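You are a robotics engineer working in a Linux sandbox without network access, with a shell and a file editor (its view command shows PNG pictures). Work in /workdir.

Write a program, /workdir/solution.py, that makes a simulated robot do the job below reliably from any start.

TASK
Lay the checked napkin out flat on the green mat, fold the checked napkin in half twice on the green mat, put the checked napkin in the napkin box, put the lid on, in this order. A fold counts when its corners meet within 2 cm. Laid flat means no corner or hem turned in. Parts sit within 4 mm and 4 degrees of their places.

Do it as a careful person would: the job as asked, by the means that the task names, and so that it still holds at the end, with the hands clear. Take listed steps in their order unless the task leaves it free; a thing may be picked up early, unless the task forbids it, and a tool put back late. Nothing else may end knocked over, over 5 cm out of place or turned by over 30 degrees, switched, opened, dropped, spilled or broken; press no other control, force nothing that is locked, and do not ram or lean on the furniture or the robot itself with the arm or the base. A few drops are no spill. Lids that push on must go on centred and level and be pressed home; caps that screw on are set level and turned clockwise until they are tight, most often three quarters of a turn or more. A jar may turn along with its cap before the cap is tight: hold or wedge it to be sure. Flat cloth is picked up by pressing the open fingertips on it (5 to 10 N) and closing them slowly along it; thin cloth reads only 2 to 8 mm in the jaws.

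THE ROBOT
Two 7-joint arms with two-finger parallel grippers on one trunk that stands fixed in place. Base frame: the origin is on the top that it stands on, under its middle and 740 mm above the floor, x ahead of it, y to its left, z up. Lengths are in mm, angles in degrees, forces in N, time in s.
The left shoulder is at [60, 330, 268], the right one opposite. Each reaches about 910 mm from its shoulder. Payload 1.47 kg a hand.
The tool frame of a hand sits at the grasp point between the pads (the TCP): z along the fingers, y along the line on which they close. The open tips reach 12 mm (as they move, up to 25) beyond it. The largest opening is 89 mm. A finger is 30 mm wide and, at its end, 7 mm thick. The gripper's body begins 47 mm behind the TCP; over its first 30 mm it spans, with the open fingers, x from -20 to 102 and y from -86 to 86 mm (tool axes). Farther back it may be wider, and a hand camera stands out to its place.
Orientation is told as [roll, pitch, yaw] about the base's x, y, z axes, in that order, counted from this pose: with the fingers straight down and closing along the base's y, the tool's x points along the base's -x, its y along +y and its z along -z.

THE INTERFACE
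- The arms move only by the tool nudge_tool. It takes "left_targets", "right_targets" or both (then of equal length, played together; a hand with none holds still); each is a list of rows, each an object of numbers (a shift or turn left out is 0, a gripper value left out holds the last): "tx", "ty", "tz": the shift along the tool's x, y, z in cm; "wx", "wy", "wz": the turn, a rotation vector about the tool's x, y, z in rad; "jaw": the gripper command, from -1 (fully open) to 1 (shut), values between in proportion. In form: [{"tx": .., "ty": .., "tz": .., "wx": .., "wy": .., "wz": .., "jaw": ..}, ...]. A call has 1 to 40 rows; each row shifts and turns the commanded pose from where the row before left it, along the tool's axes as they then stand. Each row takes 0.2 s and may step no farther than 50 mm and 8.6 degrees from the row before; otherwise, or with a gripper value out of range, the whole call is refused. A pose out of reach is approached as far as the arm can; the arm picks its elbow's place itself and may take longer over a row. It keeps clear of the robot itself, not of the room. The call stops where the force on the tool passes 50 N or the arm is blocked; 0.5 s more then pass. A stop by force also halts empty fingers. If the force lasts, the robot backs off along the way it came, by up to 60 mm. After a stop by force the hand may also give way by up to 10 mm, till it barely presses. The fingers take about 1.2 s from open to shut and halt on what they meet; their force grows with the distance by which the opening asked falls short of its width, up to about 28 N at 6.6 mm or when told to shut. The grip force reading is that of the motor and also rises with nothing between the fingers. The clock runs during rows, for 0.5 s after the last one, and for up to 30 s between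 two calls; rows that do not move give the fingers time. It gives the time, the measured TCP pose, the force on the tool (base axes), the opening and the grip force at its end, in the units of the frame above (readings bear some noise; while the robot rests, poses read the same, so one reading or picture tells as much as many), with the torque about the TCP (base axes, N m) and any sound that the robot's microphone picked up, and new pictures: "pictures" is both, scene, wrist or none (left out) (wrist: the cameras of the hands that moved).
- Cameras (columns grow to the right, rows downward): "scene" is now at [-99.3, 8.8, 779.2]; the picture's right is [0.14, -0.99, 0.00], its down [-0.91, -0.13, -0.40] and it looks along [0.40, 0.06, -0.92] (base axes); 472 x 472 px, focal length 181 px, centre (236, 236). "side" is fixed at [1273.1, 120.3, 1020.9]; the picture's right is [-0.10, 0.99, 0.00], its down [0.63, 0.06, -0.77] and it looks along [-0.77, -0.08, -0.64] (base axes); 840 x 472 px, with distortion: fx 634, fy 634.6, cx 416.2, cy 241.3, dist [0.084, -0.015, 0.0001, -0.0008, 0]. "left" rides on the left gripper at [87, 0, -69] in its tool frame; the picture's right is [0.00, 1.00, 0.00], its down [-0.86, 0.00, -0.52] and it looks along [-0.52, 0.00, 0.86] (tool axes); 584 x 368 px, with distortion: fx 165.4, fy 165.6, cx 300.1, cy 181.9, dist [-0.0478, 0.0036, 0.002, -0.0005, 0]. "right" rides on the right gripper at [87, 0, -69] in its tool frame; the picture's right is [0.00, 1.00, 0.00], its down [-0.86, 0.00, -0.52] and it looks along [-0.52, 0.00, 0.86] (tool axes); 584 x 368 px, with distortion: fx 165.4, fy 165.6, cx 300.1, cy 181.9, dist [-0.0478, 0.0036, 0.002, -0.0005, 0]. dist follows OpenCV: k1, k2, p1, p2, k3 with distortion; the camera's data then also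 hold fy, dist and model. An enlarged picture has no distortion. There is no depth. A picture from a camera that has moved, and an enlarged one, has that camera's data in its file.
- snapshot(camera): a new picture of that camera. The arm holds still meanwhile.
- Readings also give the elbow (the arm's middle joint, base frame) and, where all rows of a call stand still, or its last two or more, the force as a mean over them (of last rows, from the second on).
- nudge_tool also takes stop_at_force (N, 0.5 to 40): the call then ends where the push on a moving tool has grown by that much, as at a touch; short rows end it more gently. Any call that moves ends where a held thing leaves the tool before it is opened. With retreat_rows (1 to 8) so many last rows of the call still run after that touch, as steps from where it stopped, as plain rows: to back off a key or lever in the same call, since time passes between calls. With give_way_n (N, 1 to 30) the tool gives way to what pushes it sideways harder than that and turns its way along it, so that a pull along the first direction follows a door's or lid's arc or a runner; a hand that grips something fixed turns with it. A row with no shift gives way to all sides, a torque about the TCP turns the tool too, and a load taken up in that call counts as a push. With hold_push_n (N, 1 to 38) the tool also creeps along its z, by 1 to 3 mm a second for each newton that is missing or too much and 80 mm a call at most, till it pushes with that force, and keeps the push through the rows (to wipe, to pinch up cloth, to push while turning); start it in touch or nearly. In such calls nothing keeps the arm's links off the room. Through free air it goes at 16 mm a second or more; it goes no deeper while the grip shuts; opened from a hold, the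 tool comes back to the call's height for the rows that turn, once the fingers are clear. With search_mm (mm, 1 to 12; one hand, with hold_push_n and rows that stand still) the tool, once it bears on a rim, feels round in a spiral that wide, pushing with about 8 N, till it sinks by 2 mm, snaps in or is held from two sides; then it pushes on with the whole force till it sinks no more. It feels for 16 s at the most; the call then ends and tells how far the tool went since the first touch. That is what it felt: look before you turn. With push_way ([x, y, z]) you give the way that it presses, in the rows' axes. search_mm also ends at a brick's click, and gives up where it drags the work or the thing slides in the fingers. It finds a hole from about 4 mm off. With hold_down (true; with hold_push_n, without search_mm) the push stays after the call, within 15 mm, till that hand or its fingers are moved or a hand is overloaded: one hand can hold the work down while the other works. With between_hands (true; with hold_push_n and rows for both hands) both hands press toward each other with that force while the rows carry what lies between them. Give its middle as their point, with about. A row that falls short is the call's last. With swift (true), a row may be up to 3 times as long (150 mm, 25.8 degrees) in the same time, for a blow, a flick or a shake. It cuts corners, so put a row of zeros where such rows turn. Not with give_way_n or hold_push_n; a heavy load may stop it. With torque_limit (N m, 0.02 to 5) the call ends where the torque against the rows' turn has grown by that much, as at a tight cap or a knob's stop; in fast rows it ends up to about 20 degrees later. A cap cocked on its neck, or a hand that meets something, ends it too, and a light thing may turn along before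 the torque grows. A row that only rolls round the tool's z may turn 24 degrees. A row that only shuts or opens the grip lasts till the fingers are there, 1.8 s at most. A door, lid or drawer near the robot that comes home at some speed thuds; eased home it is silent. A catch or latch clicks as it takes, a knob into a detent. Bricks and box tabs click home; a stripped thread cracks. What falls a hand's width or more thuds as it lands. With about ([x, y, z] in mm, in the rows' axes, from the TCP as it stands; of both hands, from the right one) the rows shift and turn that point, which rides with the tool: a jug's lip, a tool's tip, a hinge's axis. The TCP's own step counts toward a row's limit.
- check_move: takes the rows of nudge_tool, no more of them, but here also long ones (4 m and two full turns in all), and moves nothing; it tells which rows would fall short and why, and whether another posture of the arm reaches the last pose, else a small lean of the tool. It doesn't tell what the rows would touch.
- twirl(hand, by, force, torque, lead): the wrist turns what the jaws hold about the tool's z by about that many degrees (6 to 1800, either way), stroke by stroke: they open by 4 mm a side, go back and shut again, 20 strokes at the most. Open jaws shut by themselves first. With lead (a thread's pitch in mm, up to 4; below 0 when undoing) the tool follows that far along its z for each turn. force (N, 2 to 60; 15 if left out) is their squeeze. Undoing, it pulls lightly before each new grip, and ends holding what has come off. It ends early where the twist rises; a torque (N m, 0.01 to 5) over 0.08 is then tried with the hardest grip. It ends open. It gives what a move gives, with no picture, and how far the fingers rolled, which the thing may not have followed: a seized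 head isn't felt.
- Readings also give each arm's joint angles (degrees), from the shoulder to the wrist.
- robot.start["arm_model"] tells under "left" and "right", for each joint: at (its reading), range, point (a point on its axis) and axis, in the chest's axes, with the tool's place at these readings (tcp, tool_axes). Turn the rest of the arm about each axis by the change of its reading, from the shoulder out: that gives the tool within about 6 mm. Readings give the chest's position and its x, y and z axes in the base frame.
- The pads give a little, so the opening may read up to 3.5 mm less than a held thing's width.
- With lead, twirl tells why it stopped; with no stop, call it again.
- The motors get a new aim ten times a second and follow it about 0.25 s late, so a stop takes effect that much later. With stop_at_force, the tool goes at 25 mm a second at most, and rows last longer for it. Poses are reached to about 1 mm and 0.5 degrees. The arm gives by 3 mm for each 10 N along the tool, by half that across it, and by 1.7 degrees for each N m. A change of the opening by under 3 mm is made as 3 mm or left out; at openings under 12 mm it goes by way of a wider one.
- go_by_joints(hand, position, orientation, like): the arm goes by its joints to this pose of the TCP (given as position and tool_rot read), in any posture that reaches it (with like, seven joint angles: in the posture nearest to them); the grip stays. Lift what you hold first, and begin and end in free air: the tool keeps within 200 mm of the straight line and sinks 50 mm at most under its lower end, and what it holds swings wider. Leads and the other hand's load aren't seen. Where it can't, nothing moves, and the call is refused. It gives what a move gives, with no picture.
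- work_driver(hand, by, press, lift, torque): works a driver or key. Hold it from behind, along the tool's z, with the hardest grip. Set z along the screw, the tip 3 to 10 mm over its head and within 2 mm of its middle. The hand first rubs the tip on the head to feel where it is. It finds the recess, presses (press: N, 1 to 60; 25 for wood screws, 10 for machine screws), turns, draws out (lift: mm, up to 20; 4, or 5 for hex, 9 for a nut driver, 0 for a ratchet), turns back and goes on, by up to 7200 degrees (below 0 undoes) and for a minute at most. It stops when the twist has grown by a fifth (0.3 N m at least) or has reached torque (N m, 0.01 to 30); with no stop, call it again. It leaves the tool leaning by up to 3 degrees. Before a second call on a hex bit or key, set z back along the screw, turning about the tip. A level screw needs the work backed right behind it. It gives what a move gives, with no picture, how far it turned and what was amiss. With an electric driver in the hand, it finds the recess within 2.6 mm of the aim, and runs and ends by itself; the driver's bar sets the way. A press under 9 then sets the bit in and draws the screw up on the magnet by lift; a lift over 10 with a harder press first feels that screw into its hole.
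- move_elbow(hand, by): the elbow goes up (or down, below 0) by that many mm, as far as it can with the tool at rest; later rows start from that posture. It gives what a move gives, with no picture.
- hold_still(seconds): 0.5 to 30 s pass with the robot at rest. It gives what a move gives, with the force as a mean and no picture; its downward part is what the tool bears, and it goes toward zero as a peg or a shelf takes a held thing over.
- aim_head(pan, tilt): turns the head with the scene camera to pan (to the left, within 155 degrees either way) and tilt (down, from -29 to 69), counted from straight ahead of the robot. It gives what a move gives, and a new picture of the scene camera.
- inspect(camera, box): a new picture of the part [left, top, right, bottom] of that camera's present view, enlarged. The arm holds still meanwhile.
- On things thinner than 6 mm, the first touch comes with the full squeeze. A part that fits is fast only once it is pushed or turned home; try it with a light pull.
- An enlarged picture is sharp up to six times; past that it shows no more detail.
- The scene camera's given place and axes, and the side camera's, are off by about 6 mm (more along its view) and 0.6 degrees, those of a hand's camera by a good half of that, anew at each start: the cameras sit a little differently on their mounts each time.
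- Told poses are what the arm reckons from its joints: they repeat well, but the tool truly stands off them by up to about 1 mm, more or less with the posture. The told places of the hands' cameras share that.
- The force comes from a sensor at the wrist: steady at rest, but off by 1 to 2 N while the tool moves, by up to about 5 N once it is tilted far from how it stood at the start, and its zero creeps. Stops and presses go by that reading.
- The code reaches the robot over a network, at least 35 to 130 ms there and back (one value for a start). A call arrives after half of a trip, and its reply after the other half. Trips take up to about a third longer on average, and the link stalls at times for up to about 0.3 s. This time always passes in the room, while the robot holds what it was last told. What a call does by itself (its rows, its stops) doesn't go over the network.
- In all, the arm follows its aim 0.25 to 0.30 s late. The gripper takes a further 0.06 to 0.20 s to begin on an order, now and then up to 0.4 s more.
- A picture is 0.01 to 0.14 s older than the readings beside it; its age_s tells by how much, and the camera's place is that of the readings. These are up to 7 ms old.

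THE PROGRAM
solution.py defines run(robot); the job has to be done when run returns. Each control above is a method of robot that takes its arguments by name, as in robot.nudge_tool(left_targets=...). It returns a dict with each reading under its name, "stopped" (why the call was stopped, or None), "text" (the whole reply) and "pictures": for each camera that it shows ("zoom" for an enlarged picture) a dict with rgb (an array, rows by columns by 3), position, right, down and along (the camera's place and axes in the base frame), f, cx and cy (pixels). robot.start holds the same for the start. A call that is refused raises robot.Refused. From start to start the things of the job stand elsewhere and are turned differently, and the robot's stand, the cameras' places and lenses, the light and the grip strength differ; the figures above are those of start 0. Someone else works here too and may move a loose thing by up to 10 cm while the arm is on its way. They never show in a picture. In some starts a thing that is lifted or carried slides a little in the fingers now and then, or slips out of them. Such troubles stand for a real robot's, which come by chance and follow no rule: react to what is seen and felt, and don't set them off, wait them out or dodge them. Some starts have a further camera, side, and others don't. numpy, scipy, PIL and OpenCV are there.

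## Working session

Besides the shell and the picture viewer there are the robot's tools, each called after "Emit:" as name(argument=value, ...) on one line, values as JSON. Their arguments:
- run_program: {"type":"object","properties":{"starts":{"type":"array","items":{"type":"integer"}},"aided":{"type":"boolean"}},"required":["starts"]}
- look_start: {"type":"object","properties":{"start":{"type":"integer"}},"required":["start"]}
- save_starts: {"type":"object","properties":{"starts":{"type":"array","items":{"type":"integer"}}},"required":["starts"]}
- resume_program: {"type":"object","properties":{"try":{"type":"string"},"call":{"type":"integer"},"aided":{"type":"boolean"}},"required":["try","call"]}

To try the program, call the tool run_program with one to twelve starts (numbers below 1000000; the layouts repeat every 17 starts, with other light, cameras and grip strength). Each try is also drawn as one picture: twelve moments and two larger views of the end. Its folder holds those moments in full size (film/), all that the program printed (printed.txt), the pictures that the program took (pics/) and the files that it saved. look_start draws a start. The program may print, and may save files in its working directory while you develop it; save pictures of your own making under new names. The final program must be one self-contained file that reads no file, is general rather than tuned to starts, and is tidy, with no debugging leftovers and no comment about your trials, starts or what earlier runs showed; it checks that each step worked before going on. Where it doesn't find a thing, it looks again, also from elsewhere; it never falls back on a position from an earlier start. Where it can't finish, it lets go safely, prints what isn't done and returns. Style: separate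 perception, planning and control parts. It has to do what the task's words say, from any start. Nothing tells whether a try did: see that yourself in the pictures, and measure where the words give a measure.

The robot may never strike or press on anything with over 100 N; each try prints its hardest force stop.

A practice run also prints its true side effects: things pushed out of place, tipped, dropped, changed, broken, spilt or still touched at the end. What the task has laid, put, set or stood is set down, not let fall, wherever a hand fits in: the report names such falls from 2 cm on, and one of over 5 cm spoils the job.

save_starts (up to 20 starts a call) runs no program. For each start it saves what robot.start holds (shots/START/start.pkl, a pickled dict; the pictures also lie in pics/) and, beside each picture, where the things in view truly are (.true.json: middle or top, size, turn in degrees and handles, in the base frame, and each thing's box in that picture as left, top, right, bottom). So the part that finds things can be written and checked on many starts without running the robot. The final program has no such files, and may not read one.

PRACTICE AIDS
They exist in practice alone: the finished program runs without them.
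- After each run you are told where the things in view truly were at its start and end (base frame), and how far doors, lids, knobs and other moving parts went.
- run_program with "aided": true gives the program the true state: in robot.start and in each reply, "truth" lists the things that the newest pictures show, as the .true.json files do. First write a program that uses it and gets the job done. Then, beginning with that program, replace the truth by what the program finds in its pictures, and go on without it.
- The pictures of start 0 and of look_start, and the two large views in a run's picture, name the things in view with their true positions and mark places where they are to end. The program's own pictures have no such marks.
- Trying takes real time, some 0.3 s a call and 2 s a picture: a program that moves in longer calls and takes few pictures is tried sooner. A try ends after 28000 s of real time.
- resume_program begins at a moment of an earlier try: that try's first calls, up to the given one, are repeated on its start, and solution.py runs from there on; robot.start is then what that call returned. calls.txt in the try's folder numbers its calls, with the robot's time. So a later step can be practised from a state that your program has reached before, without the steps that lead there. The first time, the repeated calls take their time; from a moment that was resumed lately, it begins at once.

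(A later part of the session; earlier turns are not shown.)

```bash
cd /workdir; cat src/c_plan.py
```

```text
# ======================================================================================
# Planning
# ======================================================================================
# A pose is [x, y, z, yaw, lean about x, lean about y] of a TCP. Its yaw is not wrapped, so
# that it also tells how far the wrist is wound. A stance is a dict of poses by hand.

TIP = 24.5             # how far nearly shut fingertips reach beyond the TCP
FREE_HEIGHT = 110.     # a TCP this high clears everything on the table
INSET = 17.            # from a side hem to the middle of a finger
DEEP, SHALLOW = 39., 15.    # from the held hem to the middle of a pinch
BITE = 32.             # from the crease of the folded napkin to the inner fingers that take it
SCOOP_LEAN = 2.5
NARROW_GAP = 121.      # the least distance between the hands when their cameras point outward
PACKED_RUN = 142.      # from the wall behind the packed napkin to the fingers on its crease
DEEP_GRIP_PROFILE = [(-215, 165), (-208, 120), (-170, 92), (-110, 54), (-60, 24), (-34, 9)]
NEARLY_FLAT = 0.75     # the share of the napkin's area from which its four edges are taken to be in sight
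REST = {'left': np.array([300., 480., 260., -180., 0., 0.]),
        'right': np.array([300., -480., 260., -180., 0., 0.])}


def pose_at(xy, z, yaw, lean=(0., 0.)):
    return np.array([xy[0], xy[1], z, yaw, lean[0], lean[1]], float)


def finger_reach(opening):
    """How far the fingertips reach beyond the TCP; they swing on links."""
    return np.sqrt(53.4 ** 2 - (opening / 2 - 9) ** 2) - 27.9


def shifted(pose, xy=(0., 0.), z=0.):
    return pose + np.array([xy[0], xy[1], z, 0, 0, 0])


def raised(pose, z=FREE_HEIGHT):
    return shifted(pose, z=max(z - pose[2], 0))


def lifted(stance, z):
    return {hand: shifted(pose, z=z) for hand, pose in stance.items()}


def wrist_way(lean):
    """The way from the fingertips to the wrist."""
    cos, sin = way(length(lean))
    return np.array([*-sin * left_of(unit(lean)), cos])


def tilted(pose, toward, angle):
    """A pose tilted about its fingertips, with the wrist going toward one side."""
    lean = pose[4:] + angle * left_of(toward)
    return np.array([*pose[:3] + TIP * (wrist_way(lean) - wrist_way(pose[4:])), pose[3], *lean])


def tool_axes(pose):
    turn = Rotation.from_rotvec([*pose[4:], 0], degrees=True) * Rotation.from_euler('z', pose[3], degrees=True)
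    return turn.as_matrix() @ np.diag([-1., 1., -1.])


def easy_yaw(hand, xy):
    """The yaw at which the wrist is in the middle of its range."""
    return heading(np.asarray(xy[:2]) - SHOULDER[hand]) - 180


def yaws_closing_along(hand, xy, direction):
    yaw = easy_yaw(hand, xy)
    yaw += wrap(heading(direction) - 90 - yaw, 180)
    return [yaw, yaw - 180, yaw + 180]


def wrist_of(pose):
    return pose[:3] + 282 * wrist_way(pose[4:])


def arm_slack(hand, pose):
    """How far a pose is from the arm's limits of reach and wrist turn; below zero beyond them."""
    wrist = wrist_of(pose)
    reach = 720 - length(wrist - [*SHOULDER[hand], 268])
    from_base = length(pose[:2] - SHOULDER[hand]) - np.interp(pose[2], (100, 280), (200, 170))
    twist = 152 - abs(pose[3] - easy_yaw(hand, wrist))
    return min(reach, from_base, twist, pose[0] - np.interp(pose[2], (100, 250), (140, 85)))


def forearm_points(hand, pose):
    shoulder, wrist = np.array([*SHOULDER[hand], 268]), wrist_of(pose)
    span, along = min(length(wrist - shoulder), 728), unit(wrist - shoulder)
    ahead = (298 ** 2 + span ** 2 - 431 ** 2) / (2 * span)
    elbow = shoulder + ahead * along + np.sqrt(max(298 ** 2 - ahead ** 2, 0)) * unit(UP - along[2] * along)
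    return np.vstack([np.linspace(elbow, wrist, 10), np.linspace(wrist, pose[:3], 6)[1:-1]])


def hand_footprint(pose):
    return pose[:2] + turned(np.array([[45., 90.], [-125., 90.], [-125., -90.], [45., -90.]]), pose[3])


def pair_slack(stance):
    """How much room the two arms and hands leave each other."""
    left, right = (forearm_points(hand, stance[hand]) for hand in HANDS)
    arms = np.linalg.norm(left[:, None] - right, axis=-1).min() - 105
    if length(stance['left'][:2] - stance['right'][:2]) > 400:
        return arms
    return min(arms, gap_between(*(hand_footprint(stance[hand]) for hand in HANDS)) - 10)


def slack(stances):
    """The least room along a list of stances."""
    least = np.inf
    for stance in stances:
        least = min([least] + [arm_slack(hand, pose) for hand, pose in stance.items()])
        if len(stance) == 2 and least >= 0:
            least = min(least, pair_slack(stance))
        if least < 0:
            break
    return least


def parted(stance):
    """A stance with the hands drawn away from each other."""
    apart = 70 * unit((stance['left'] - stance['right'])[:2])
    return {hand: hover_pose(hand, pose[:2] + sign * apart, pose[2], pose[3])
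            for (hand, pose), sign in zip(stance.items(), (1, -1))}


def swing(start, end):
    """Stances that take each hand from one pose to another on an arc round its arm's base."""
    def polar(hand, pose):
        offset = pose[:2] - SHOULDER[hand]
        return np.array([length(offset), heading(offset), *pose[2:]])

    def between(share):
        mixed = {hand: (1 - share) * polar(hand, start[hand]) + share * polar(hand, end[hand]) for hand in HANDS}
        return {hand: np.array([*SHOULDER[hand] + p[0] * way(p[1]), *p[2:]]) for hand, p in mixed.items()}

    rates = [100 * (between(a)[hand] - between(b)[hand]) for hand in HANDS for a, b in ((0, 0.01), (0.99, 1))]
    count = int(max(max(length(rate[:3]) / 48, length(rate[3:]) / 8.3) for rate in rates)) + 1
    return [between((k + 1) / count) for k in range(count)]


def plan_travel(now, goal):
    """Stances that take both hands through free air to a goal without meeting."""
    def path(stops):
        return [start] + [stance for a, b in zip([start] + stops, stops + [end]) for stance in swing(a, b)]

    def room(stances):
        return min(map(pair_slack, stances))

    start, end = ({hand: raised(stance[hand]) for hand in HANDS} for stance in (now, goal))
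    detours = ([[]] + [[{**start, hand: end[hand]}] for hand in HANDS]
               + [[{**end, hand: REST[hand]}] for hand in HANDS] + [[REST]])
    routes = [before + detour + after for detour in detours
              for before in ([], [parted(start)]) for after in ([], [parted(end)])]
    enough = min(5, pair_slack(start) - 1, pair_slack(end) - 1)
    best = next((p for p in map(path, routes) if room(p) >= enough), None) or max(map(path, routes), key=room)
    return best[:-1] + [end, goal][:1 + any(goal[hand][2] < FREE_HEIGHT for hand in HANDS)]


def work_centre(mat):
    """The place on the mat where both hands work best."""
    return np.clip([390., 0.], mat.centre - [45, 80], mat.centre + [45, 80])


def survey_pose(centre, z=370):
    return pose_at(centre - [70, 0], z, -180, (0, -12))


def hover_pose(hand, xy, z, yaw=None):
    """A pose over a place, drawn toward or away from the arm's base as far as its reach needs."""
    offset = np.maximum(xy, [150, -np.inf]) - SHOULDER[hand]
    radius = np.clip(length(offset), 215, np.sqrt(712 ** 2 - (z + 14) ** 2))
    return pose_at(SHOULDER[hand] + radius * unit(offset), z, easy_yaw(hand, xy) if yaw is None else yaw)


# ----- box and lid --------------------------------------------------------------------

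def base_footprints():
    return [shoulder + 75 * np.array([way(a) for a in range(0, 360, 30)]) for shoulder in SHOULDER.values()]


def plan_route(block, goal, obstacles, mat):
    """Places that lead a block to its goal past the obstacles, the goal last; None if there is no way."""
    obstacles = obstacles + base_footprints()
    allowed = [min(8, gap_between(block.corners(), o) - 2, gap_between(goal.corners(), o) - 2) for o in obstacles]
    middle = (block.centre + goal.centre) / 2
    detours = [[]] + [[replace(block, centre=middle + [dx, dy], yaw=yaw)]
                      for dx, dy in sorted(itertools.product(range(-180, 181, 60), repeat=2), key=length)
                      for yaw in (goal.yaw, block.yaw) if mat.low[0] < middle[0] + dx < mat.high[0] - 60]
    for detour in detours:
        stops = [block, *detour, goal]
        places = [replace(block, centre=a.centre + share * (b.centre - a.centre), yaw=a.yaw + share * (b.yaw - a.yaw))
                  for a, b in zip(stops, stops[1:]) for share in np.linspace(0, 1, 9)[1:]]
        if all(gap_between(place.corners(), o) >= least for place in places for o, least in zip(obstacles, allowed)):
            return places
    return None


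def riding_pose(pose, block, place):
    """Where a hand that holds a block goes when the block goes to another place."""
    turn = place.yaw - block.yaw
    return pose_at(place.centre + turned(pose[:2] - block.centre, turn), pose[2], pose[3] + turn)


def carried(block, grip, pose):
    """Where a block is once the hand that took it at `grip` has gone to `pose`."""
    turn = pose[3] - grip[3]
    return replace(block, centre=pose[:2] + turned(block.centre - grip[:2], turn), yaw=block.yaw + turn)


def grips_on(name, block, hand):
    """The poses in which a hand can take the box by a wall or the lid by its bow."""
    for k in range(4):
        outward = way(block.yaw + 90 * k)
        xy = block.centre + (name == 'box') * outward * (BOX.side / 2 - 1.5)
        for yaw in yaws_closing_along(hand, xy, outward):
            yield pose_at(xy, 40 if name == 'box' else LID.top + 25, yaw)


def plan_carry(name, block, route, hand, cloth=None):
    """The poses of a hand that carries a block along a route, the grip first; None if it cannot."""
    def worth(poses):
        room = min(slack([{hand: pose} for pose in poses + [raised(poses[0]), raised(poses[-1])]]), 60)
        if cloth is not None and room > 0 and name == 'box':
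            room *= np.clip(np.linalg.norm(cloth.outline - poses[0][:2], axis=1).min() / 60, 0.01, 1)
        return room

    best = max(([grip] + [riding_pose(grip, block, place) for place in route]
                for grip in grips_on(name, block, hand)), key=worth)
    return best if worth(best) > 0 else None


def parking_places(name, block, mat, obstacles):
    """Free places beside the work for the box or the lid, the best first."""
    side = 1 if name == 'box' else -1
    far = max(side * work_centre(mat)[1] + 385, side * block.centre[1])
    places = [replace(block, centre=np.array([x, side * y]), yaw=block.yaw - wrap(block.yaw, 90))
              for x in np.arange(mat.high[0] - 90, mat.low[0] + 100, -20) for y in np.arange(far, far - 130, -20)]
    places = [place for place in places if all(gap_between(place.corners(), thing) > 10 for thing in obstacles)
              and min(gap_between(place.corners(), base) for base in base_footprints()) > 70]
    return sorted(places, key=lambda place: length(place.centre - block.centre) - 5 * side * place.centre[1])


def intruders(seen, known, mat):
    """Those of the blocks in sight that have come nearer to the work than they were."""
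    def distance(block):
        return abs(block.centre[1] - work_centre(mat)[1])

    return {name: block for name, block in seen.items() if distance(block) < min(distance(known[name]), 385) - 35}


def plan_capping(lid, box, hand):
    """The grip on the lid and the place on the box that a hand can bring it to; None if it cannot."""
    def room(option):
        grip, seat = option
        end = riding_pose(grip, lid, seat)
        stances = [{hand: pose} for pose in (grip, raised(grip), end, raised(end, 150))]
        return min(slack(stances), 60) - 0.1 * abs(seat.yaw - lid.yaw)

    yaw = lid.yaw + wrap(box.yaw - lid.yaw, 90)
    seats = [replace(lid, centre=box.centre, yaw=yaw + turn) for turn in (0, 90, -90)]
    best = max(itertools.product(grips_on('lid', lid, hand), seats), key=room)
    return best if room(best) > 5 else None


def plan_lid_route(lid, seat, box, obstacles, mat):
    """Places that lead the lid to its seat, each with its height: low until it comes to the box."""
    places = [lid] + (plan_route(lid, seat, obstacles, mat) or [seat])
    near = [gap_between(place.corners(), box.corners()) < 15 for place in places]
    return [(place, BOX.top + 7 if any(near[:k + 2]) else 8) for k, place in enumerate(places)]


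def relay_places(lid, box, mat):
    """Places on the mat, clear of the box, where both hands reach the lid; the best first."""
    places = [replace(lid, centre=np.array([x, y], float), yaw=lid.yaw - wrap(lid.yaw, 90))
              for x in range(230, 480, 30) for y in range(-260, 0, 20)]
    places = [place for place in places if gap_between(place.corners(), box.corners()) > 30]
    return sorted(places, key=lambda place: length(place.centre - [max(330, mat.low[0] + 110), -60]))


# ----- holds on the napkin ------------------------------------------------------------

@dataclass
class Hold:
    """Places on the napkin, one for each hand that is to take it, and the way from them into the cloth.

    Its kind is 'hem' for the very edge, 'loose' for two places farther in, 'tip' for one hand on a
    tip of the outline and 'heap' for one hand on the top of a heap.
    """
    kind: str
    places: list
    inward: np.ndarray
    depth: float = DEEP                 # how far they lie from the edge
    width: float = NAPKIN               # the most cloth that there can be along that edge
    closing: list = None                # the lines on which the fingers shut, if not the inward one
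    splay: float = 0.                   # how far the hands lean away from each other


def edge_hold(a, b, toward, depth):
    along = unit(b - a)
    inward = normal_toward(along, toward - a)
    places = [a + INSET * along + depth * inward, b - INSET * along + depth * inward]
    return Hold('hem', places, inward, depth, length(b - a))


def edge_holds(cloth, depth):
    """The holds on the four edges of a napkin that lies square, in the order of `outer_square`."""
    corners = cloth_corners(cloth)
    return [edge_hold(a, b, corners.mean(0), depth) for a, b in zip(corners, np.roll(corners, -1, 0))]


def onto_cloth(cloth, place, line):
    """The nearest place where a pinch along a line has both fingers on the cloth."""
    for _, dx, dy in sorted((np.hypot(dx, dy), dx, dy) for dx in range(-48, 49, 4) for dy in range(-48, 49, 4)):
        if cloth.covers([place + [dx, dy] + step * line for step in (-16, 0, 16)]).all():
            return place + [dx, dy]
    return place


def loose_hold(cloth, places, inward, depth=DEEP, width=NAPKIN):
    """A hold near the places whose pinches run with the checks, since the cloth hardly buckles aslant."""
    closing = [cloth.along_checks(place, inward) for place in places]
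    places = [onto_cloth(cloth, place, line) for place, line in zip(places, closing)]
    if len(places) == 1:
        return Hold('tip', places, inward, depth, width, closing)
    return Hold('loose', places, normal_toward(places[1] - places[0], inward), depth, width, closing)
< truncated lines 325-367 >
... cloth.share > 0.33:
            hold = replace(edge_hold(corner.place, end, cloth.centre, SHALLOW), width=NAPKIN)
            if not whole or cloth.share < 0.62:
                hold = loose_hold(cloth, [p + (DEEP - SHALLOW) * hold.inward for p in hold.places], hold.inward)
            found.append((2 * reach / NAPKIN + corner.quality + quality + whole - reuse(hold, last), hold))
    return [hold for _, hold in sorted(found, key=lambda item: -item[0])]


def pair_holds(cloth):
    """Holds on two clear corners that are near enough to each other to share a hem."""
    pairs = itertools.combinations([corner for corner in cloth.corners if corner.clear], 2)
    return [loose_hold(cloth, [corner.place + 30 * corner.inward for corner in (a, b)],
                       normal_toward(b.place - a.place, a.inward + b.inward), depth=21)
            for a, b in sorted(pairs, key=lambda pair: -pair[0].quality - pair[1].quality)
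            if 120 < length(a.place - b.place) < NAPKIN + 10]


def far_ends(cloth):
    points = cloth.outline[::2]
    apart = np.linalg.norm(points[:, None] - points, axis=-1)
    return points[list(np.unravel_index(apart.argmax(), apart.shape))]


def diagonal_holds(cloth):
    """Holds on both ends of a napkin that is drawn out along its diagonal; they lay it as a triangle."""
    a, b = far_ends(cloth)
    along = unit(b - a)
    return [loose_hold(cloth, [a + 40 * along, b - 40 * along], side * normal_toward(along, cloth.centre - a),
                       width=min(length(b - a) + 44, 414)) for side in (1, -1) if length(b - a) > 1.1 * NAPKIN]


def triangle_holds(cloth, depth):
    """Holds on one end of a triangle and on its apex, far enough in to catch the top layer alone."""
    ends = far_ends(cloth)
    heights = np.abs((cloth.outline - ends[0]) @ left_of(unit(ends[1] - ends[0])))
    if length(ends[1] - ends[0]) < 1.1 * NAPKIN or heights.max() < 135 or not 0.36 < cloth.share < 0.7:
        return []
    apex = cloth.outline[heights.argmax()]
    if cloth.share * NAPKIN ** 2 > 0.78 * heights.max() * length(ends[1] - ends[0]):
        return []
    inside = apex + depth * (unit(ends[0] - apex) + unit(ends[1] - apex))
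    edges = [edge_hold(apex, end, cloth.centre, DEEP) for end in sorted(ends, key=lambda e: -length(e - apex))]
    return [loose_hold(cloth, [inside, edge.places[1]], edge.inward) for edge in edges]


def tip_holds(cloth, clear, last):
    """Holds for one hand on the clear corners, or on the other tips of the outline; those that trailed first."""
    def promise(corner):
        trailed = last is not None and (corner.place - cloth.centre) @ last.course < 0
        return corner.quality + length(corner.place - cloth.centre) / 150 + 0.5 * trailed

    tips = sorted((corner for corner in cloth.corners if corner.clear == clear), key=promise, reverse=True)
    ways = [tip.inward if clear else unit(tip.inward + unit(cloth.centre - tip.place)) for tip in tips]
    return [loose_hold(cloth, [tip.place + (29 if clear else 36) * inward], inward) for tip, inward in zip(tips, ways)]


def is_free(places, blocks):
    """Whether fingers that come down on the places keep clear of the box's walls and of the lid."""
    def outside(block):
        return np.abs(turned(places - block.centre, -block.yaw)).max(-1) - block.side / 2

    return (np.abs(outside(blocks['box'])) > 38) & (outside(blocks['lid']) > 38)


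def heap_hold(cloth, blocks):
    depth = cv2.distanceTransform(cloth.mask.astype(np.uint8), cv2.DIST_L2, 5) * is_free(cloth.top.xy, blocks)
    place = cloth.top.xy[np.unravel_index(depth.argmax(), depth.shape)]
    return Hold('heap', [place], cloth.along_checks(place, way(90)))


def unfolding_holds(cloth, blocks, history):
    """The holds worth trying on a napkin that is not yet flat, the best first, given the lays so far."""
    last = history[-1] if history else None
    kinds = [lay.hold.kind for lay in history]
    tries = len(list(itertools.takewhile('loose'.__eq__, reversed(kinds))))
    holds = square_holds(cloth, last) if cloth.share > NEARLY_FLAT else []
    if kinds[-1:] in (['tip'], ['heap']):
        holds += pair_holds(cloth) + diagonal_holds(cloth) + hem_holds(cloth, last)
    elif tries < 5:
        holds += triangle_holds(cloth, 38 + 12 * min(tries, 3)) + hem_holds(cloth, last)
    heap, tips = [heap_hold(cloth, blocks)], tip_holds(cloth, False, last)
    holds += tip_holds(cloth, True, last) + (tips + heap if history else heap + tips)
    return [hold for hold in holds if is_free(np.array(hold.places), blocks).all()]


def halving_hold(cloth, a, b, inward):
    """The hold on both ends of a line along which the napkin is to be folded."""
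    along, inset = unit(b - a), min(INSET, (length(b - a) - NARROW_GAP) / 2)
    places = [cloth.between_stripes(place, left_of(along)) for place in (a + inset * along, b - inset * along)]
    return Hold('middle', places, normal_toward(places[1] - places[0], inward), 0, length(b - a))


def halving_holds(cloth):
    """The holds on the two lines that halve the napkin, each for either half to come out on top."""
    corners = cloth_corners(cloth)
    middles = (corners + np.roll(corners, -1, 0)) / 2
    return [halving_hold(cloth, middles[k - 1], middles[k - 3], corners.mean(0) - middles[k]) for k in range(4)]


# ----- moves with the napkin ----------------------------------------------------------

@dataclass
class Grasp:
    """Which hand takes which place of a hold, and at what yaw."""
    hold: Hold
    yaws: dict

    @property
    def middle(self):
        return np.mean(self.hold.places, 0)

    @property
    def gap(self):
        return length(self.hold.places[0] - self.hold.places[-1])

    @property
    def start(self):
        return self.stance(self.middle, 0)

    def stance(self, middle, height, turn=0., gap=None):
        """The stance with the fingertips at a height and the hold's middle over a place."""
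        offsets = turned(np.array(self.hold.places) - self.middle, turn) * (gap / self.gap if gap else 1)
        z = height + TIP + 15 * np.radians(self.hold.splay)
        return {hand: tilted(pose_at(middle + offset, z, yaw + turn), unit(offset), self.hold.splay)
                for (hand, yaw), offset in zip(self.yaws.items(), offsets)}

    def moved(self, shift):
        return Grasp(replace(self.hold, places=[place + shift for place in self.hold.places]), self.yaws)

    def pinning(self, opening):
        """The stance in which the inner fingers stand on the places and the outer ones are a little lower."""
        lean = left_of(-SCOOP_LEAN * self.hold.inward)
        height = finger_reach(opening) - TIP - opening / 2 * np.radians(SCOOP_LEAN)
        stance = self.stance(self.middle - self.hold.inward * opening / 2, height)
        return {hand: pose_at(pose, pose[2], pose[3], lean) for hand, pose in stance.items()}

    def lift(self, middle, height, turn):
        """Stances that lift the napkin and bring it, turned, over another place."""
        return [self.stance(self.middle + share * (middle - self.middle), 70 + share ** .6 * (height - 70), share * turn)
                for share in np.linspace(0, 1, 7)]


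def grasps_for(hold):
    """Every way to put hands on a hold."""
    closing = hold.closing or [hold.inward] * len(hold.places)
    for hands in itertools.permutations(HANDS, len(hold.places)):
        for yaws in itertools.product(*map(yaws_closing_along, hands, hold.places, closing)):
            grasp = Grasp(hold, dict(zip(hands, yaws)))
            if slack([grasp.start, lifted(grasp.start, FREE_HEIGHT)]) >= 0:
                yield grasp


@dataclass
class Lay:
    """How the hands lay the napkin down: turned by `turn`, along `course`, counted from `origin`.

    Each stop of the profile has a run, a height and perhaps an angle by which the wrists go ahead.
    """
    grasp: Grasp
    turn: float
    course: np.ndarray
    origin: np.ndarray
    profile: list

    @property
    def hold(self):
        return self.grasp.hold

    def stop(self, gap, run, height, pitch=0.):
        stance = self.grasp.stance(self.origin + run * self.course, height, self.turn, gap)
        return {hand: tilted(pose, self.course, pitch) for hand, pose in stance.items()}

    def stances(self, gap=None):
        return [self.stop(gap, *stop) for stop in self.profile]

    def lift(self):
        run, height = self.profile[0][:2]
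        return self.grasp.lift(self.origin + run * self.course, height, self.turn)


def feasible(options, stances_of):
    """Of lays with their costs, those that the arms have room for: the cheapest for each grasp and course."""
    given = set()
    for _, lay in sorted(options, key=lambda option: option[0]):
        key = (id(lay.grasp), *lay.course)
        if key not in given and slack(stances_of(lay)) > 3 and slack(lay.lift()) >= 0:
            given.add(key)
            yield lay


def plan_hang(hold, mat):
    """Lifts a hold high with one hand and trails the cloth out across the mat."""
    profile = [(-450, 425), (-435, 385), (-350, 330), (-200, 190), (-50, 45), (0, 12)]
    options = []
    for grasp, side, dx in itertools.product(grasps_for(hold), (1, -1), (0, 40, -40)):
        course = way(90 * side)
        origin = np.clip(work_centre(mat) + [dx, 0] + 200 * course, mat.low + 50, mat.high - 50)
        turn = wrap(heading(-course) - heading(hold.inward))
        options.append((abs(dx) + 0.1 * abs(turn) + 30 * (side < 0), Lay(grasp, turn, course, origin, profile)))
    return feasible(options, Lay.stances)


def plan_spread(hold, mat):
    """Lifts a hold with both hands and lays the napkin out by trailing it; the origin is where they let go."""
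    diagonal = hold.width > NAPKIN
    drop = (260 if diagonal else NAPKIN) - hold.depth
    ending = ([(-65, 30), (-30, 5), (-25, 3)] if hold.kind == 'hem' else [(-35, 42), (8, hold.depth - 4), (-10, 7)])
    middles = [np.clip(work_centre(mat) + shift, mat.centre - [55, 115], mat.centre + [55, 115])
               for shift in ((0, 0), (-50, 0), (50, 30), (-50, -60), (0, 60), (50, 90))]
    options = []
    for grasp, course, spare in itertools.product(grasps_for(hold), (180, 0, 90, -90), (65, 25, -15)):
        turn = wrap(course + 180 - heading(hold.inward))
        travel = drop + spare + 10
        profile = [(-travel, drop + 17), (12 - travel, drop - 13), (-0.55 * travel, 0.56 * drop)] + ending
        for rank, middle in enumerate(middles):
            lay = Lay(grasp, turn, way(course), middle + (NAPKIN / 2 - hold.depth) * way(course), profile)
            cost = 0.2 * abs(turn) + (150 if diagonal else 25) * abs(way(course)[1]) + 3 * rank - spare
            options.append((cost, lay))
    return feasible(options, lambda lay: lay.stances(hold.width - 2 * INSET))


def plan_unfolding(holds, mat):
    for hold in holds:
        yield from itertools.islice((plan_spread if len(hold.places) == 2 else plan_hang)(hold, mat), 2)


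def facing(xy):
    """The heading across which two hands stand side by side over a place with their wrists wound alike."""
    return (easy_yaw('left', xy + [0, 60]) + easy_yaw('right', xy - [0, 60])) / 2 + 180


def plan_fold(holds, mat, blocks, place, courses, profile):
    """Lifts the napkin by a halving line and trails both halves down; the origin is where the crease comes to lie."""
    options = []
    for rank, hold in enumerate(holds):
        outline = np.array([[1, 1], [1, -1], [-1, -1], [-1, 1]]) * [NAPKIN / 4, hold.width / 2]
        shifts = itertools.product((0, -25, 25, -50), (0, -35, 35, -70))
        for grasp, shift, course in itertools.product(grasps_for(hold), shifts, courses):
            extent = turned(outline, course).max(0) + 30
            middle = np.clip(place, mat.low + extent, mat.high - extent) + shift
            course += facing(middle)
            turn = wrap(course + 180 - heading(hold.inward))
            lay = Lay(grasp, turn, way(course), middle + NAPKIN / 4 * way(course), profile)
            trail = middle + turned(outline * [1.5, 1] - [NAPKIN / 8, 0], course)
            if (mat.margin(middle + turned(outline, course)) > 15
                    and min(gap_between(trail, block.corners()) for block in blocks.values()) > 15):
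                options.append((10 * rank + 0.3 * length(shift) + 0.1 * abs(turn), lay))
    return feasible(options, Lay.stances)


def first_folds(cloth, mat, blocks):
    profile = [(-235, 178), (-228, 140), (-190, 110), (-120, 65), (-55, 25), (-20, 8), (-14, 4)]
    return plan_fold(halving_holds(cloth), mat, blocks, (360., 0.), (180,), profile)


def second_folds(cloth, toward_crease, mat, blocks):
    """The lays across the first fold, with one hand behind the other; their holds begin at its crease."""
    holds = sorted(halving_holds(cloth), key=lambda hold: hold.width)[:2]
    holds = [replace(hold, places=sorted(hold.places, key=lambda place: -place @ toward_crease), splay=8.)
             for hold in holds]
    return plan_fold(holds, mat, blocks, (370., 0.), (90, -90), DEEP_GRIP_PROFILE)


def squaring_lays(cloth, toward_crease, mat, blocks):
    """The lays by the first crease that even out the twice folded napkin and leave room for the box."""
    return plan_fold([crease_hold(cloth, toward_crease)], mat, blocks, (380., -110.), (180,), DEEP_GRIP_PROFILE)


def crease_hold(cloth, toward_crease):
    """The hold for two hands side by side on a crease."""
    hold = min(edge_holds(cloth, BITE), key=lambda edge: edge.inward @ toward_crease)
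    middle, half = np.mean(hold.places, 0), unit(hold.places[1] - hold.places[0]) * (NARROW_GAP / 2 + 0.1)
    return replace(hold, places=[middle - half, middle + half])


def plan_packing(hold, box):
    """Lifts the folded napkin by its crease and draws it over a wall into the box; the origin is that wall."""
    profile = [(-30, 190), (-25, 150), (40, 125), (80, 98), (100, 58), (120, 32), (PACKED_RUN, 18)]
    options = []
    for grasp, k in itertools.product(grasps_for(hold), range(4)):
        course = way(box.yaw + 90 * k)
        turn = wrap(heading(-course) - heading(hold.inward))
        options.append((abs(turn), Lay(grasp, turn, course, box.centre - BOX_INSIDE / 2 * course, profile)))
    return feasible(options, Lay.stances)


def packing_places(cloth, hold, box, mat):
    """Places for the box beside the folded napkin at which both hands can fill it, the best first."""
    napkin, options = outer_square(cloth), []
    for shift in itertools.product(range(-90, 61, 25), range(200, 300, 15)):
        centre = cloth.centre + shift
        place = replace(box, centre=centre, yaw=box.yaw + wrap(facing(centre) - box.yaw, 90))
        if gap_between(place.corners(), napkin) > 30 and place.corners()[:, 0].max() < mat.high[0] + 25:
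            lay = next(plan_packing(hold, place), None)
            options += [(length(shift) - 5 * slack(lay.stances()), place)] if lay else []
    return [place for _, place in sorted(options, key=lambda option: option[0])]
```

```bash
cd /workdir; cat src/d_control.py; sed -n 322,370p src/c_plan.py; cat dev/hook.py; cat dev/x47.py
```

```text
# ======================================================================================
# Control
# ======================================================================================

WIDE_OPEN = 89.
PINCH_OPENINGS = {'hem': 26., 'loose': 32., 'tip': 30., 'heap': 44., 'middle': 30.}
COMPLIANCE = np.array([0.15, 0.15, 0.3])    # how far the arm gives for each newton


class Arms:
    """Moves the hands along stances and keeps track of their commanded poses."""

    def __init__(self, robot):
        self.robot = robot
        self.readings = dict(robot.start)
        self.aim = {hand: self.measured(hand) for hand in HANDS}

    def call(self, control, **arguments):
        try:
            reply = getattr(self.robot, control)(**arguments)
        except self.robot.Refused as refusal:
            raise Setback(f'{control} was refused: {refusal}')
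        self.readings.update(reply)
        return reply

    def measured(self, hand):
        turn = Rotation.from_euler('xyz', self.readings[f'{hand}_tool_rot'], degrees=True)
        axis = turn.apply(UP)
        lean = unit(np.cross(UP, axis)) * np.degrees(np.arccos(np.clip(axis[2], -1, 1)))
        yaw = (Rotation.from_rotvec(lean, degrees=True).inv() * turn).as_rotvec(degrees=True)[2]
        position = self.readings[f'{hand}_position']
        wound = self.readings[f'{hand}_joint angles'][6] * (1 if hand == 'left' else -1)
        expected = easy_yaw(hand, position) + wound
        return pose_at(position, position[2], expected + wrap(yaw - expected), lean)

    def opening(self, hand):
        return self.readings[f'{hand}_opening']

    def push(self, hand):
        return self.readings[f'{hand}_force'][2]

    def holds(self, hand):
        return self.opening(hand) > 0.5

    def squeezes(self, hand):
        return self.readings[f'{hand}_gripper_force'] > 10

    def stance(self, hands, xy=(0., 0.), z=0.):
        return {hand: shifted(self.aim[hand], xy, z) for hand in hands}

    def rows(self, stances, openings, step, turn):
        """The stances, each with its opening, and as many between them as keep the steps and turns small."""
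        rows, last = [], self.aim
        for stance, jaws in zip(stances, openings):
            change = {hand: pose - last[hand] for hand, pose in stance.items()}
            count = int(max(max(length(c[:3]) / step, length(c[3:]) / turn) for c in change.values())) + 1
            rows += [({hand: last[hand] + change[hand] * (k + 1) / count for hand in stance}, jaws)
                     for k in range(count)]
            last = stance
        return rows

    def targets(self, rows):
        """The rows as the robot takes them."""
        targets, last = {f'{hand}_targets': [] for hand in rows[0][0]}, self.aim
        for stance, jaws in rows:
            for hand, pose in stance.items():
                axes = tool_axes(last[hand])
                shift = axes.T @ (pose - last[hand])[:3] / 10
                turn = Rotation.from_matrix(axes.T @ tool_axes(pose)).as_rotvec()
                row = dict(zip(('tx', 'ty', 'tz', 'wx', 'wy', 'wz'), map(float, [*shift, *turn])))
                if jaws is not None:
                    row['jaw'] = float(np.clip(1 - 2 * jaws / WIDE_OPEN, -1, 1))
                targets[f'{hand}_targets'].append(row)
            last = stance
        return targets

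    def reaches(self, stances):
        """Whether the robot finds the stances within reach from where the hands are."""
        rows = self.rows(stances, [None] * len(stances), step=400, turn=90)
        return 'fall short' not in self.call('check_move', **self.targets(rows))['text']

    def move(self, stances, opening=None, step=40., may_stop=False, guarded=True, **options):
        """Moves through the stances; `opening` is one for all of them or a list. Tells whether it was stopped."""
        rows = self.rows(stances, opening if isinstance(opening, list) else [opening] * len(stances), step, 8.4)
        if guarded and min(pair_slack({**self.aim, **stance}) for stance, _ in rows) < min(pair_slack(self.aim), 0) - 12:
            raise Setback('the hands would come too close to each other')
        for first in range(0, len(rows), 40):
            stopped = self.send(rows[first:first + 40], options)
            if stopped and not may_stop:
                raise Setback(stopped)
            if stopped:
                return True
        return False

    def send(self, rows, options):
        stopped = self.call('nudge_tool', **self.targets(rows), **options)['stopped']
        for hand, aim in rows[-1][0].items():
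            pose = self.measured(hand)
            pose[:3] -= COMPLIANCE * self.readings[f'{hand}_force']
            error = pose - aim
            if 'hold_push_n' not in options and (length(error[:3]) > 15 or length(error[3:]) > 6):
                stopped = stopped or f'the {hand} hand fell short of its aim'
            self.aim[hand] = aim + error * (1 if stopped else np.array([1, 1, 1, 0.3, 0.3, 0.3]))
        return stopped

    def wait(self, hands, rows=1, opening=None, **options):
        self.move([self.stance(hands)] * rows, opening, **options)

    def travel(self, goal, opening=WIDE_OPEN):
        """Takes empty hands through free air; a hand with no goal goes out of the way."""
        goal = {**REST, **goal}
        stances = plan_travel(self.aim, goal)
        self.move(stances, [None] + [opening] * (len(stances) - 1), step=49)

    def press(self, hands, force):
        for _ in range(4):
            self.wait(hands, 2, hold_push_n=force)
            if all(self.push(hand) > 0.5 * force for hand in hands):
                return

    def pinch(self, stance, kind):
        """Presses the open fingers onto the cloth and shuts them; this takes the top layer alone."""
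        opening = PINCH_OPENINGS[kind]
        for height in (18, 7) if kind == 'heap' else ():
            self.move([lifted(stance, 60), lifted(stance, height)], opening, step=20)
            self.wait(stance, opening=0)
            self.move([self.stance(stance, z=14)], may_stop=True)
            if all(map(self.holds, stance)):
                return
        for wider in (0, 8, 16):
            self.move([lifted(stance, 14), lifted(stance, 2.5)], opening + wider)
            self.press(stance, 5 + wider / 5)
            self.wait(stance, opening=0, hold_push_n=5 + wider / 5)
            self.move([self.stance(stance, z=14)], may_stop=True)
            stance = {hand: pose for hand, pose in stance.items() if not self.holds(hand)}
            if not stance:
                return
        raise Setback('the fingers are empty')

    def wedged(self, hand):
        """Whether a wad keeps the fingers from closing on the other layers."""
        return self.opening(hand) > 5.5

    def regrip(self, hand, pose, opening):
        """Opens the fingers, takes them to another place on a ridge and shuts them there."""
        self.wait([hand], 3, opening)
        self.move([{hand: pose}], step=10)
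        self.wait([hand], opening=0, may_stop=True)
        self.wait([hand], 2)
        DEV.note('INFO regrip', hand, self.opening(hand))

    def scoop(self, grasp):
        """Pins the cloth with the inner fingers while the outer ones push its edge up; this takes all layers.

        Where the edge wedges the fingers, the inner one draws the top layer back a little and they shut again.
        """
        def close(hands, steps):
            stances = [grasp.moved(drawn * grasp.hold.inward).pinning(max(opening, 4)) for opening, drawn in steps]
            self.move([{hand: shifted(stance[hand], z=sink[hand]) for hand in hands} for stance in stances],
                      [float(opening) for opening, _ in steps])
            DEV.note('INFO scoop', [(hand, self.opening(hand), self.push(hand)) for hand in hands])
            return [hand for hand in hands if self.wedged(hand)]

        widest = grasp.hold.depth + 10
        start = grasp.pinning(widest)
        self.move([lifted(start, 40), lifted(start, 6)], widest, step=25)
        self.press(start, 5)
        sink = {hand: self.aim[hand][2] - pose[2] for hand, pose in start.items()}
        hands = close(start, [(opening, 0) for opening in [*np.repeat(np.arange(widest, 11, -5), 2), *[0] * 8]])
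        for before, drawn in ((0, 7), (7, 13), (13, 4)):
            if hands:
                hands = close(hands, [(20, before)] * 3 + [(20, drawn)] * 2 + [(14, drawn)] * 2 + [(0, drawn)] * 7)
        self.move([self.stance(start, z=16)], may_stop=True)
        if not all(map(self.holds, start)):
            raise Setback('the fingers are empty')

    def stretch(self, widest):
        """Parts the hands until the cloth between them is taut, and tells how far apart they may be."""
        apart = self.aim['left'][:2] - self.aim['right'][:2]
        half = unit(apart) * max(widest - length(apart), 0) / 2
        self.move([{'left': shifted(self.aim['left'], half), 'right': shifted(self.aim['right'], -half)}],
                  step=3.5, may_stop=True, stop_at_force=2.5)
        if not all(map(self.holds, HANDS)):
            raise Setback('the cloth has slipped from the fingers')
        return length(self.aim['left'][:2] - self.aim['right'][:2]) - 6

    def smooth_out(self, hands, stroke):
        """Opens the fingers while they press, which undoes their pinch, and draws the cloth along."""
        self.press(hands, 3)
        self.move([self.stance(hands)] * 3 + [self.stance(hands, stroke), self.stance(hands, stroke, 30)],
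                  [12, 19, 26, None, None], step=8)

    def let_fall_outward(self, hands, inward):
        """Opens the hands by their outer fingers alone, so that the held edge falls outward, and rises."""
        openings = [12., 20., 28., 28.]
        self.move([self.stance(hands, -inward * o / 2) for o in openings] + [self.stance(hands, -36 * inward, 34)],
                  openings + [None], step=15)


class Eyes:
    """Takes pictures, and keeps what it has learnt about the mounts of the hands' cameras."""

    def __init__(self, arms):
        self.arms = arms
        self.mounts = {camera: np.zeros(6) for camera in (*HANDS, 'scene')}

    def snapshot(self, camera):
        return View(self.arms.call('snapshot', camera=camera)['pictures'][camera], self.mounts[camera])

    def close_up(self, camera, points, view=None):
        """An enlarged view that shows the points, as far as the camera's present view has them."""
        view = view or self.snapshot(camera)
        pixels = view.project(points)
        pixels = pixels[np.isfinite(pixels).all(1)]
        size = view.picture['rgb'].shape[1::-1]
        low = np.clip(pixels.min(0, initial=1e4), 0, size)
        high = np.clip(pixels.max(0, initial=-1e4), 0, size)
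        if min(high - low) < 12:
            return view
        reply = self.arms.call('inspect', camera=camera, box=[int(v) for v in (*low, *high)])
        return View(reply['pictures']['zoom'], self.mounts[camera])

    def turn_head(self, pan, tilt):
        return View(self.arms.call('aim_head', pan=pan, tilt=tilt)['pictures']['scene'])
    if len(places) == 1:
        return Hold('tip', places, inward, depth, width, closing)
    return Hold('loose', places, normal_toward(places[1] - places[0], inward), depth, width, closing)


def reuse(hold, last):
    """From 1 for a hold on the edge that was let go last to -1 for one on the edge that trailed."""
    return 0 if last is None or len(last.hold.places) == 1 else float(-last.course @ hold.inward)


def square_holds(cloth, last):
    """Holds on the hems of a nearly flat napkin. A turned-in edge is left to hang, since a pinch would fix it."""
    short = shortfalls(cloth, outer_square(cloth))
    wear = 6 if last is not None and last.hold.kind == 'hem' else 25
    flaws = [(short[k] + short[k - 3] + 2 * max(NAPKIN - 4 - hold.width, 0) + wear * reuse(hold, last), hold)
             for k, hold in enumerate(edge_holds(cloth, SHALLOW))]
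    return [replace(hold, width=NAPKIN) for _, hold in sorted(flaws, key=lambda item: item[0])]


def hem_end(cloth, corner, sign):
    """Where the hem that leaves a corner, ahead or back along the outline, is lost from sight."""
    points = cloth.along_outline(corner.index, 0, sign * (NAPKIN + 40))
    end, lag = 25, 14
    while end < len(points) - 1:
        run = unit(points[end] - points[0])
        if (unit(points[end] - points[end - lag]) @ run < np.cos(np.radians(38))
                or length(points[end] - points[0]) > NAPKIN + 8):
            break
        end += 1
    run = unit(points[end - lag] - points[0])
    for k in range(50, end - 35, 20):
        if cloth.follows_checks(points[k] + 22 * sign * left_of(run), points[k + 10] - points[k - 10]) < 0.1:
            return points[k]
    return points[np.argmax((points[:end] - points[0]) @ run)]


def hem_holds(cloth, last):
    """Holds along a hem that runs out from a clear corner, the most promising first."""
    found = []
    for corner, sign in itertools.product([c for c in cloth.corners if c.clear], (1, -1)):
        end = hem_end(cloth, corner, sign)
        other = min(cloth.corners, key=lambda c: length(c.place - end))
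        end, quality = (other.place, other.quality) if length(other.place - end) < 20 else (end, 0)
        reach = length(end - corner.place)
        whole = other.clear and quality > 0 and reach > NAPKIN - 22
        if reach > 0.62 * NAPKIN and cloth.share > 0.33:
            hold = replace(edge_hold(corner.place, end, cloth.centre, SHALLOW), width=NAPKIN)
            if not whole or cloth.share < 0.62:
                hold = loose_hold(cloth, [p + (DEEP - SHALLOW) * hold.inward for p in hold.places], hold.inward)


# ---- development hook (not in the final program) ----
import time as _time, pickle as _pickle, glob as _glob, traceback as _tb, os as _os
np.set_printoptions(precision=1, suppress=True, linewidth=220)
class _Dev:
    def __init__(s): s.f=open('log.txt','a',buffering=1); s.n=0; s.k=0; s.t0=_time.time(); s.truth={}; s.clock=0; s.base=0
    def note(s,*a): print('  NOTE',*[round(float(x),1) if isinstance(x,(float,np.floating)) else x for x in a],file=s.f)
    def show(s,cloth,marks=None,text=''):
        t=cloth.top; im=np.ascontiguousarray(np.clip(t.rgb,0,255).astype(np.uint8)[::-1,::-1,::-1]); H,W=im.shape[:2]
        px=lambda p:(int(round(W-1-(p[1]-t.low[1])/t.step)),int(round(H-1-(p[0]-t.low[0])/t.step)))
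        if marks is None: s.k+=1; s.cloth=cloth
        for c in cloth.corners:
            if c.quality>0.15: cv2.putText(im,'%d'%(c.quality*100),px(c.place-c.inward*24+[-6,14]),0,0.6,(0,0,255) if c.quality>0.4 else (255,0,0),2)
        for p in (marks if marks is not None else []): cv2.drawMarker(im,px(p),(0,0,0),cv2.MARKER_CROSS,16,2)
        for p in s.truth.get('checked napkin',{}).get('own_corners',[]): cv2.circle(im,px(p),3,(255,255,0),1)
        cv2.putText(im,f'call {s.n+s.base} '+text,(4,H-8),0,0.6,(255,255,255),2)
        cv2.imwrite(f'top_{s.k:02d}.png',im)
        if text: s.note('plan',text)
    def plan(s,lay):
        s.show(s.cloth,lay.hold.places,f"{lay.hold.kind} w{lay.hold.width:.0f} {''.join(h[0] for h in lay.grasp.yaws)} t{lay.turn:.0f} c{heading(lay.course):.0f} {lay.profile[0][0]:.0f}")
    def save(s,view,tag): cv2.imwrite(f'peek_{s.n+s.base:04d}_{tag}.png',view.picture['rgb'][:,:,::-1])
    def stage(s,job,name,extra=None):
        if s.clock>MAXCLOCK and name=='unfold': raise GiveUp('dev time cap')
        st={k:v for k,v in job.__dict__.items() if k not in('arms','eyes')}; st['extra']=extra
        st['history']=[(l.hold.__dict__,l.grasp.yaws,l.turn,l.course,l.origin,l.profile) for l in job.history]
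        st['blocks']={k:dict(v.__dict__) for k,v in job.blocks.items()}; st['homes']={k:dict(v.__dict__) for k,v in job.homes.items()}; st['mat']=dict(job.mat.__dict__)
        _pickle.dump((s.clock,st,job.eyes.mounts,job.arms.aim),open(f'state_{s.n+s.base:04d}.pkl','wb')); s.note('STAGE',name,'call',s.n+s.base)
    def restore(s,job,folder):
        clock=job.arms.readings['clock']; best=None
        for f in sorted(_glob.glob(f'/workdir/runs/{folder}/state_*.pkl')):
            d=_pickle.load(open(f,'rb'))
            if d[0]<=clock+0.3: best=d; s.base=int(f[-8:-4])
        c,st,mounts,aim=best; job.__dict__.update(st); job.eyes.mounts=mounts
        job.blocks={k:Block(**v) for k,v in st['blocks'].items()}; job.homes={k:Block(**v) for k,v in st.get('homes',{}).items()}; job.mat=Mat(**st['mat'])
        job.history=[Lay(Grasp(Hold(**{k:v for k,v in a.items() if k in Hold.__dataclass_fields__}),y),*r) for a,y,*r in st.get('history',[])]
        s.note('restored',c,clock)
    def peek(s,arms,tag,on=True,box=(210,130,390,270)):
        if PEEK and on:
            for h in HANDS:
                d=arms.call('inspect',camera=h,box=list(box)); cv2.imwrite(f'peek_{s.n+s.base:04d}_{tag}_{h[0]}.png',d['pictures']['zoom']['rgb'][:,:,::-1])
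    def shot(s,arms,h,tag,box=(200,130,400,270)):
        if PEEK: d=arms.call('inspect',camera=h,box=list(box)); cv2.imwrite(f'peek_{s.n+s.base:04d}_{tag}_{h[0]}.png',d['pictures']['zoom']['rgb'][:,:,::-1])
    def corners(s,job,lay,tag):
        hands=list(lay.grasp.yaws)
        if PEEK and tag not in('before','end'):
            for h in (hands if tag=='pinched' else hands[-1:]):
                d=job.arms.call('inspect',camera=h,box=[110,50,490,310]); cv2.imwrite(f'peek_{s.n+s.base:04d}_{tag}_{h[0]}.png',d['pictures']['zoom']['rgb'][:,:,::-1])
        if 'checked napkin' not in s.truth: return
        C=np.array(s.truth['checked napkin']['own_corners'],float)
        o,c=(lay.grasp.middle,lay.hold.inward) if tag in('before','pinched','tent') else (lay.origin,-lay.course)
        if tag=='before':
            u=(C[:,:2]-o)@c; v=(C[:,:2]-o)@left_of(c); s.order=np.lexsort((v,u>u.mean())) if len(hands)==2 else np.arange(4)
        C=C[s.order]; s.note('REL',tag,np.round(np.c_[(C[:,:2]-o)@c,(C[:,:2]-o)@left_of(c),C[:,2]]).astype(int).tolist())
        if tag=='end':
            D=np.linalg.norm(C[:,None]-C,axis=-1); s.note('RESULT',np.round(np.sort(D[np.triu_indices(4,1)])).astype(int).tolist(),'top',s.truth['checked napkin']['top_z'])
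    def wrap(s,robot):
        dev=s
        class Proxy:
            start=robot.start; Refused=robot.Refused
            def __getattr__(p,name):
                def f(**k):
                    d=getattr(robot,name)(**k); dev.n+=1; dev.clock=d.get('clock',dev.clock)
                    opts={a:b for a,b in k.items() if 'targets' not in a}; rows=len(k.get('left_targets') or k.get('right_targets') or [])
                    hs=[h for h in HANDS if h+'_targets' in k and name!='check_move']
                    print(f"[{dev.n+dev.base} {_time.time()-dev.t0:.0f}s c{dev.clock}] {name[:5]} {rows or ''} {opts or ''}",*[f"{h[0]}:{np.array(d[h+'_position'])} {np.array(d[h+'_tool_rot'])} F{d[h+'_force']} M{d[h+'_moment']} o{d[h+'_opening']} g{d[h+'_gripper_force']:.0f} j{[round(x) for x in d[h+'_joint angles'][2::2]]}" for h in hs],file=dev.f)
                    for l in d['text'].split('\n'):
                        if not l.startswith(('left_','right_','clock','chest','head ')) and 'times; it has' not in l and 'joints allow' not in l and l!='taken' and 'stops so far' not in l: print('    !',l,file=dev.f)
                    for t in d.get('truth') or []:
                        if 'centre' in t and d.get('pictures') and 'shirt' not in t['name']:
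                            old=dev.truth.get(t['name']); dev.truth[t['name']]=t
                            if 'own_corners' in t:
                                if old is None or old['own_corners']!=t['own_corners']:
                                    C=np.array(t['own_corners']); D=np.linalg.norm(C[:,None]-C,axis=-1)
                                    print('  TRUE napkin',C.astype(int).tolist(),'open',t['lies_open'],'top',t['top_z'],'d',np.round(D[[0,1,2,3,0,1],[1,2,3,0,2,3]]).astype(int).tolist(),file=dev.f)
                            elif old is None or (old['centre'],old['yaw'])!=(t['centre'],t['yaw']): print('  TRUE',t['name'],t['centre'],t['yaw'],'tilt',t.get('tilt'),t.get('foot_top_z'),file=dev.f)
                    return d
                return f
        return Proxy()
DEV=_Dev(); PEEK=True; MAXCLOCK=430
_run=run
def run(robot):
    try: (experiment if 'experiment' in globals() else _run)(DEV.wrap(robot))
    except Exception: DEV.note('EXCEPTION',_tb.format_exc()); print(_tb.format_exc()[-600:])

MAXCLOCK=330
_if=is_folded
def spread(n):
    C=np.array(DEV.truth['checked napkin']['own_corners'],float); D=np.linalg.norm(C[:,None]-C,axis=-1); return np.sort(D[np.triu_indices(4,1)])[1 if n==1 else 5]
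def is_folded(cloth,times):
    DEV.note('INFO is_folded',_if(cloth,times)); return True
def experiment(robot):
    job=Job(robot); job.clear_mat()
    try: cloth=job.lay_flat()
    except GiveUp:
        cloth=job.survey()
        if cloth.share<0.88: return
    DEV.stage(job,'flat')
    cloth,toward=job.fold_once(cloth); cloth,toward=job.fold_again(cloth,toward)
    cloth,toward=job.square_up(cloth,toward)
    if spread(2)>25: cloth,toward=job.square_up(cloth,toward)
    if spread(2)>60: return
    job.pack(cloth,toward); job.close_box(); job.arms.travel({})
```

```bash
cd /workdir; ls runs | tail -30; cat runs/068_start6/printed.txt | tail -30; nproc; free -g
```

```text
050_start8
051_start8
052_start8
053_start8
054_start8
055_start8
056_start8
057_start8
058_start8
059_start8
060_start8
061_start8
062_start8
063_start8
064_start8
065_start8
066_start8
067_start8
068_start0
068_start1
068_start10
068_start11
068_start12
068_start2
068_start3
068_start4
068_start5
068_start6
068_start7
068_start9
2
               total        used        free      shared  buff/cache   available
Mem:               3           0           3           0           0           3
Swap:              0           0           0
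```

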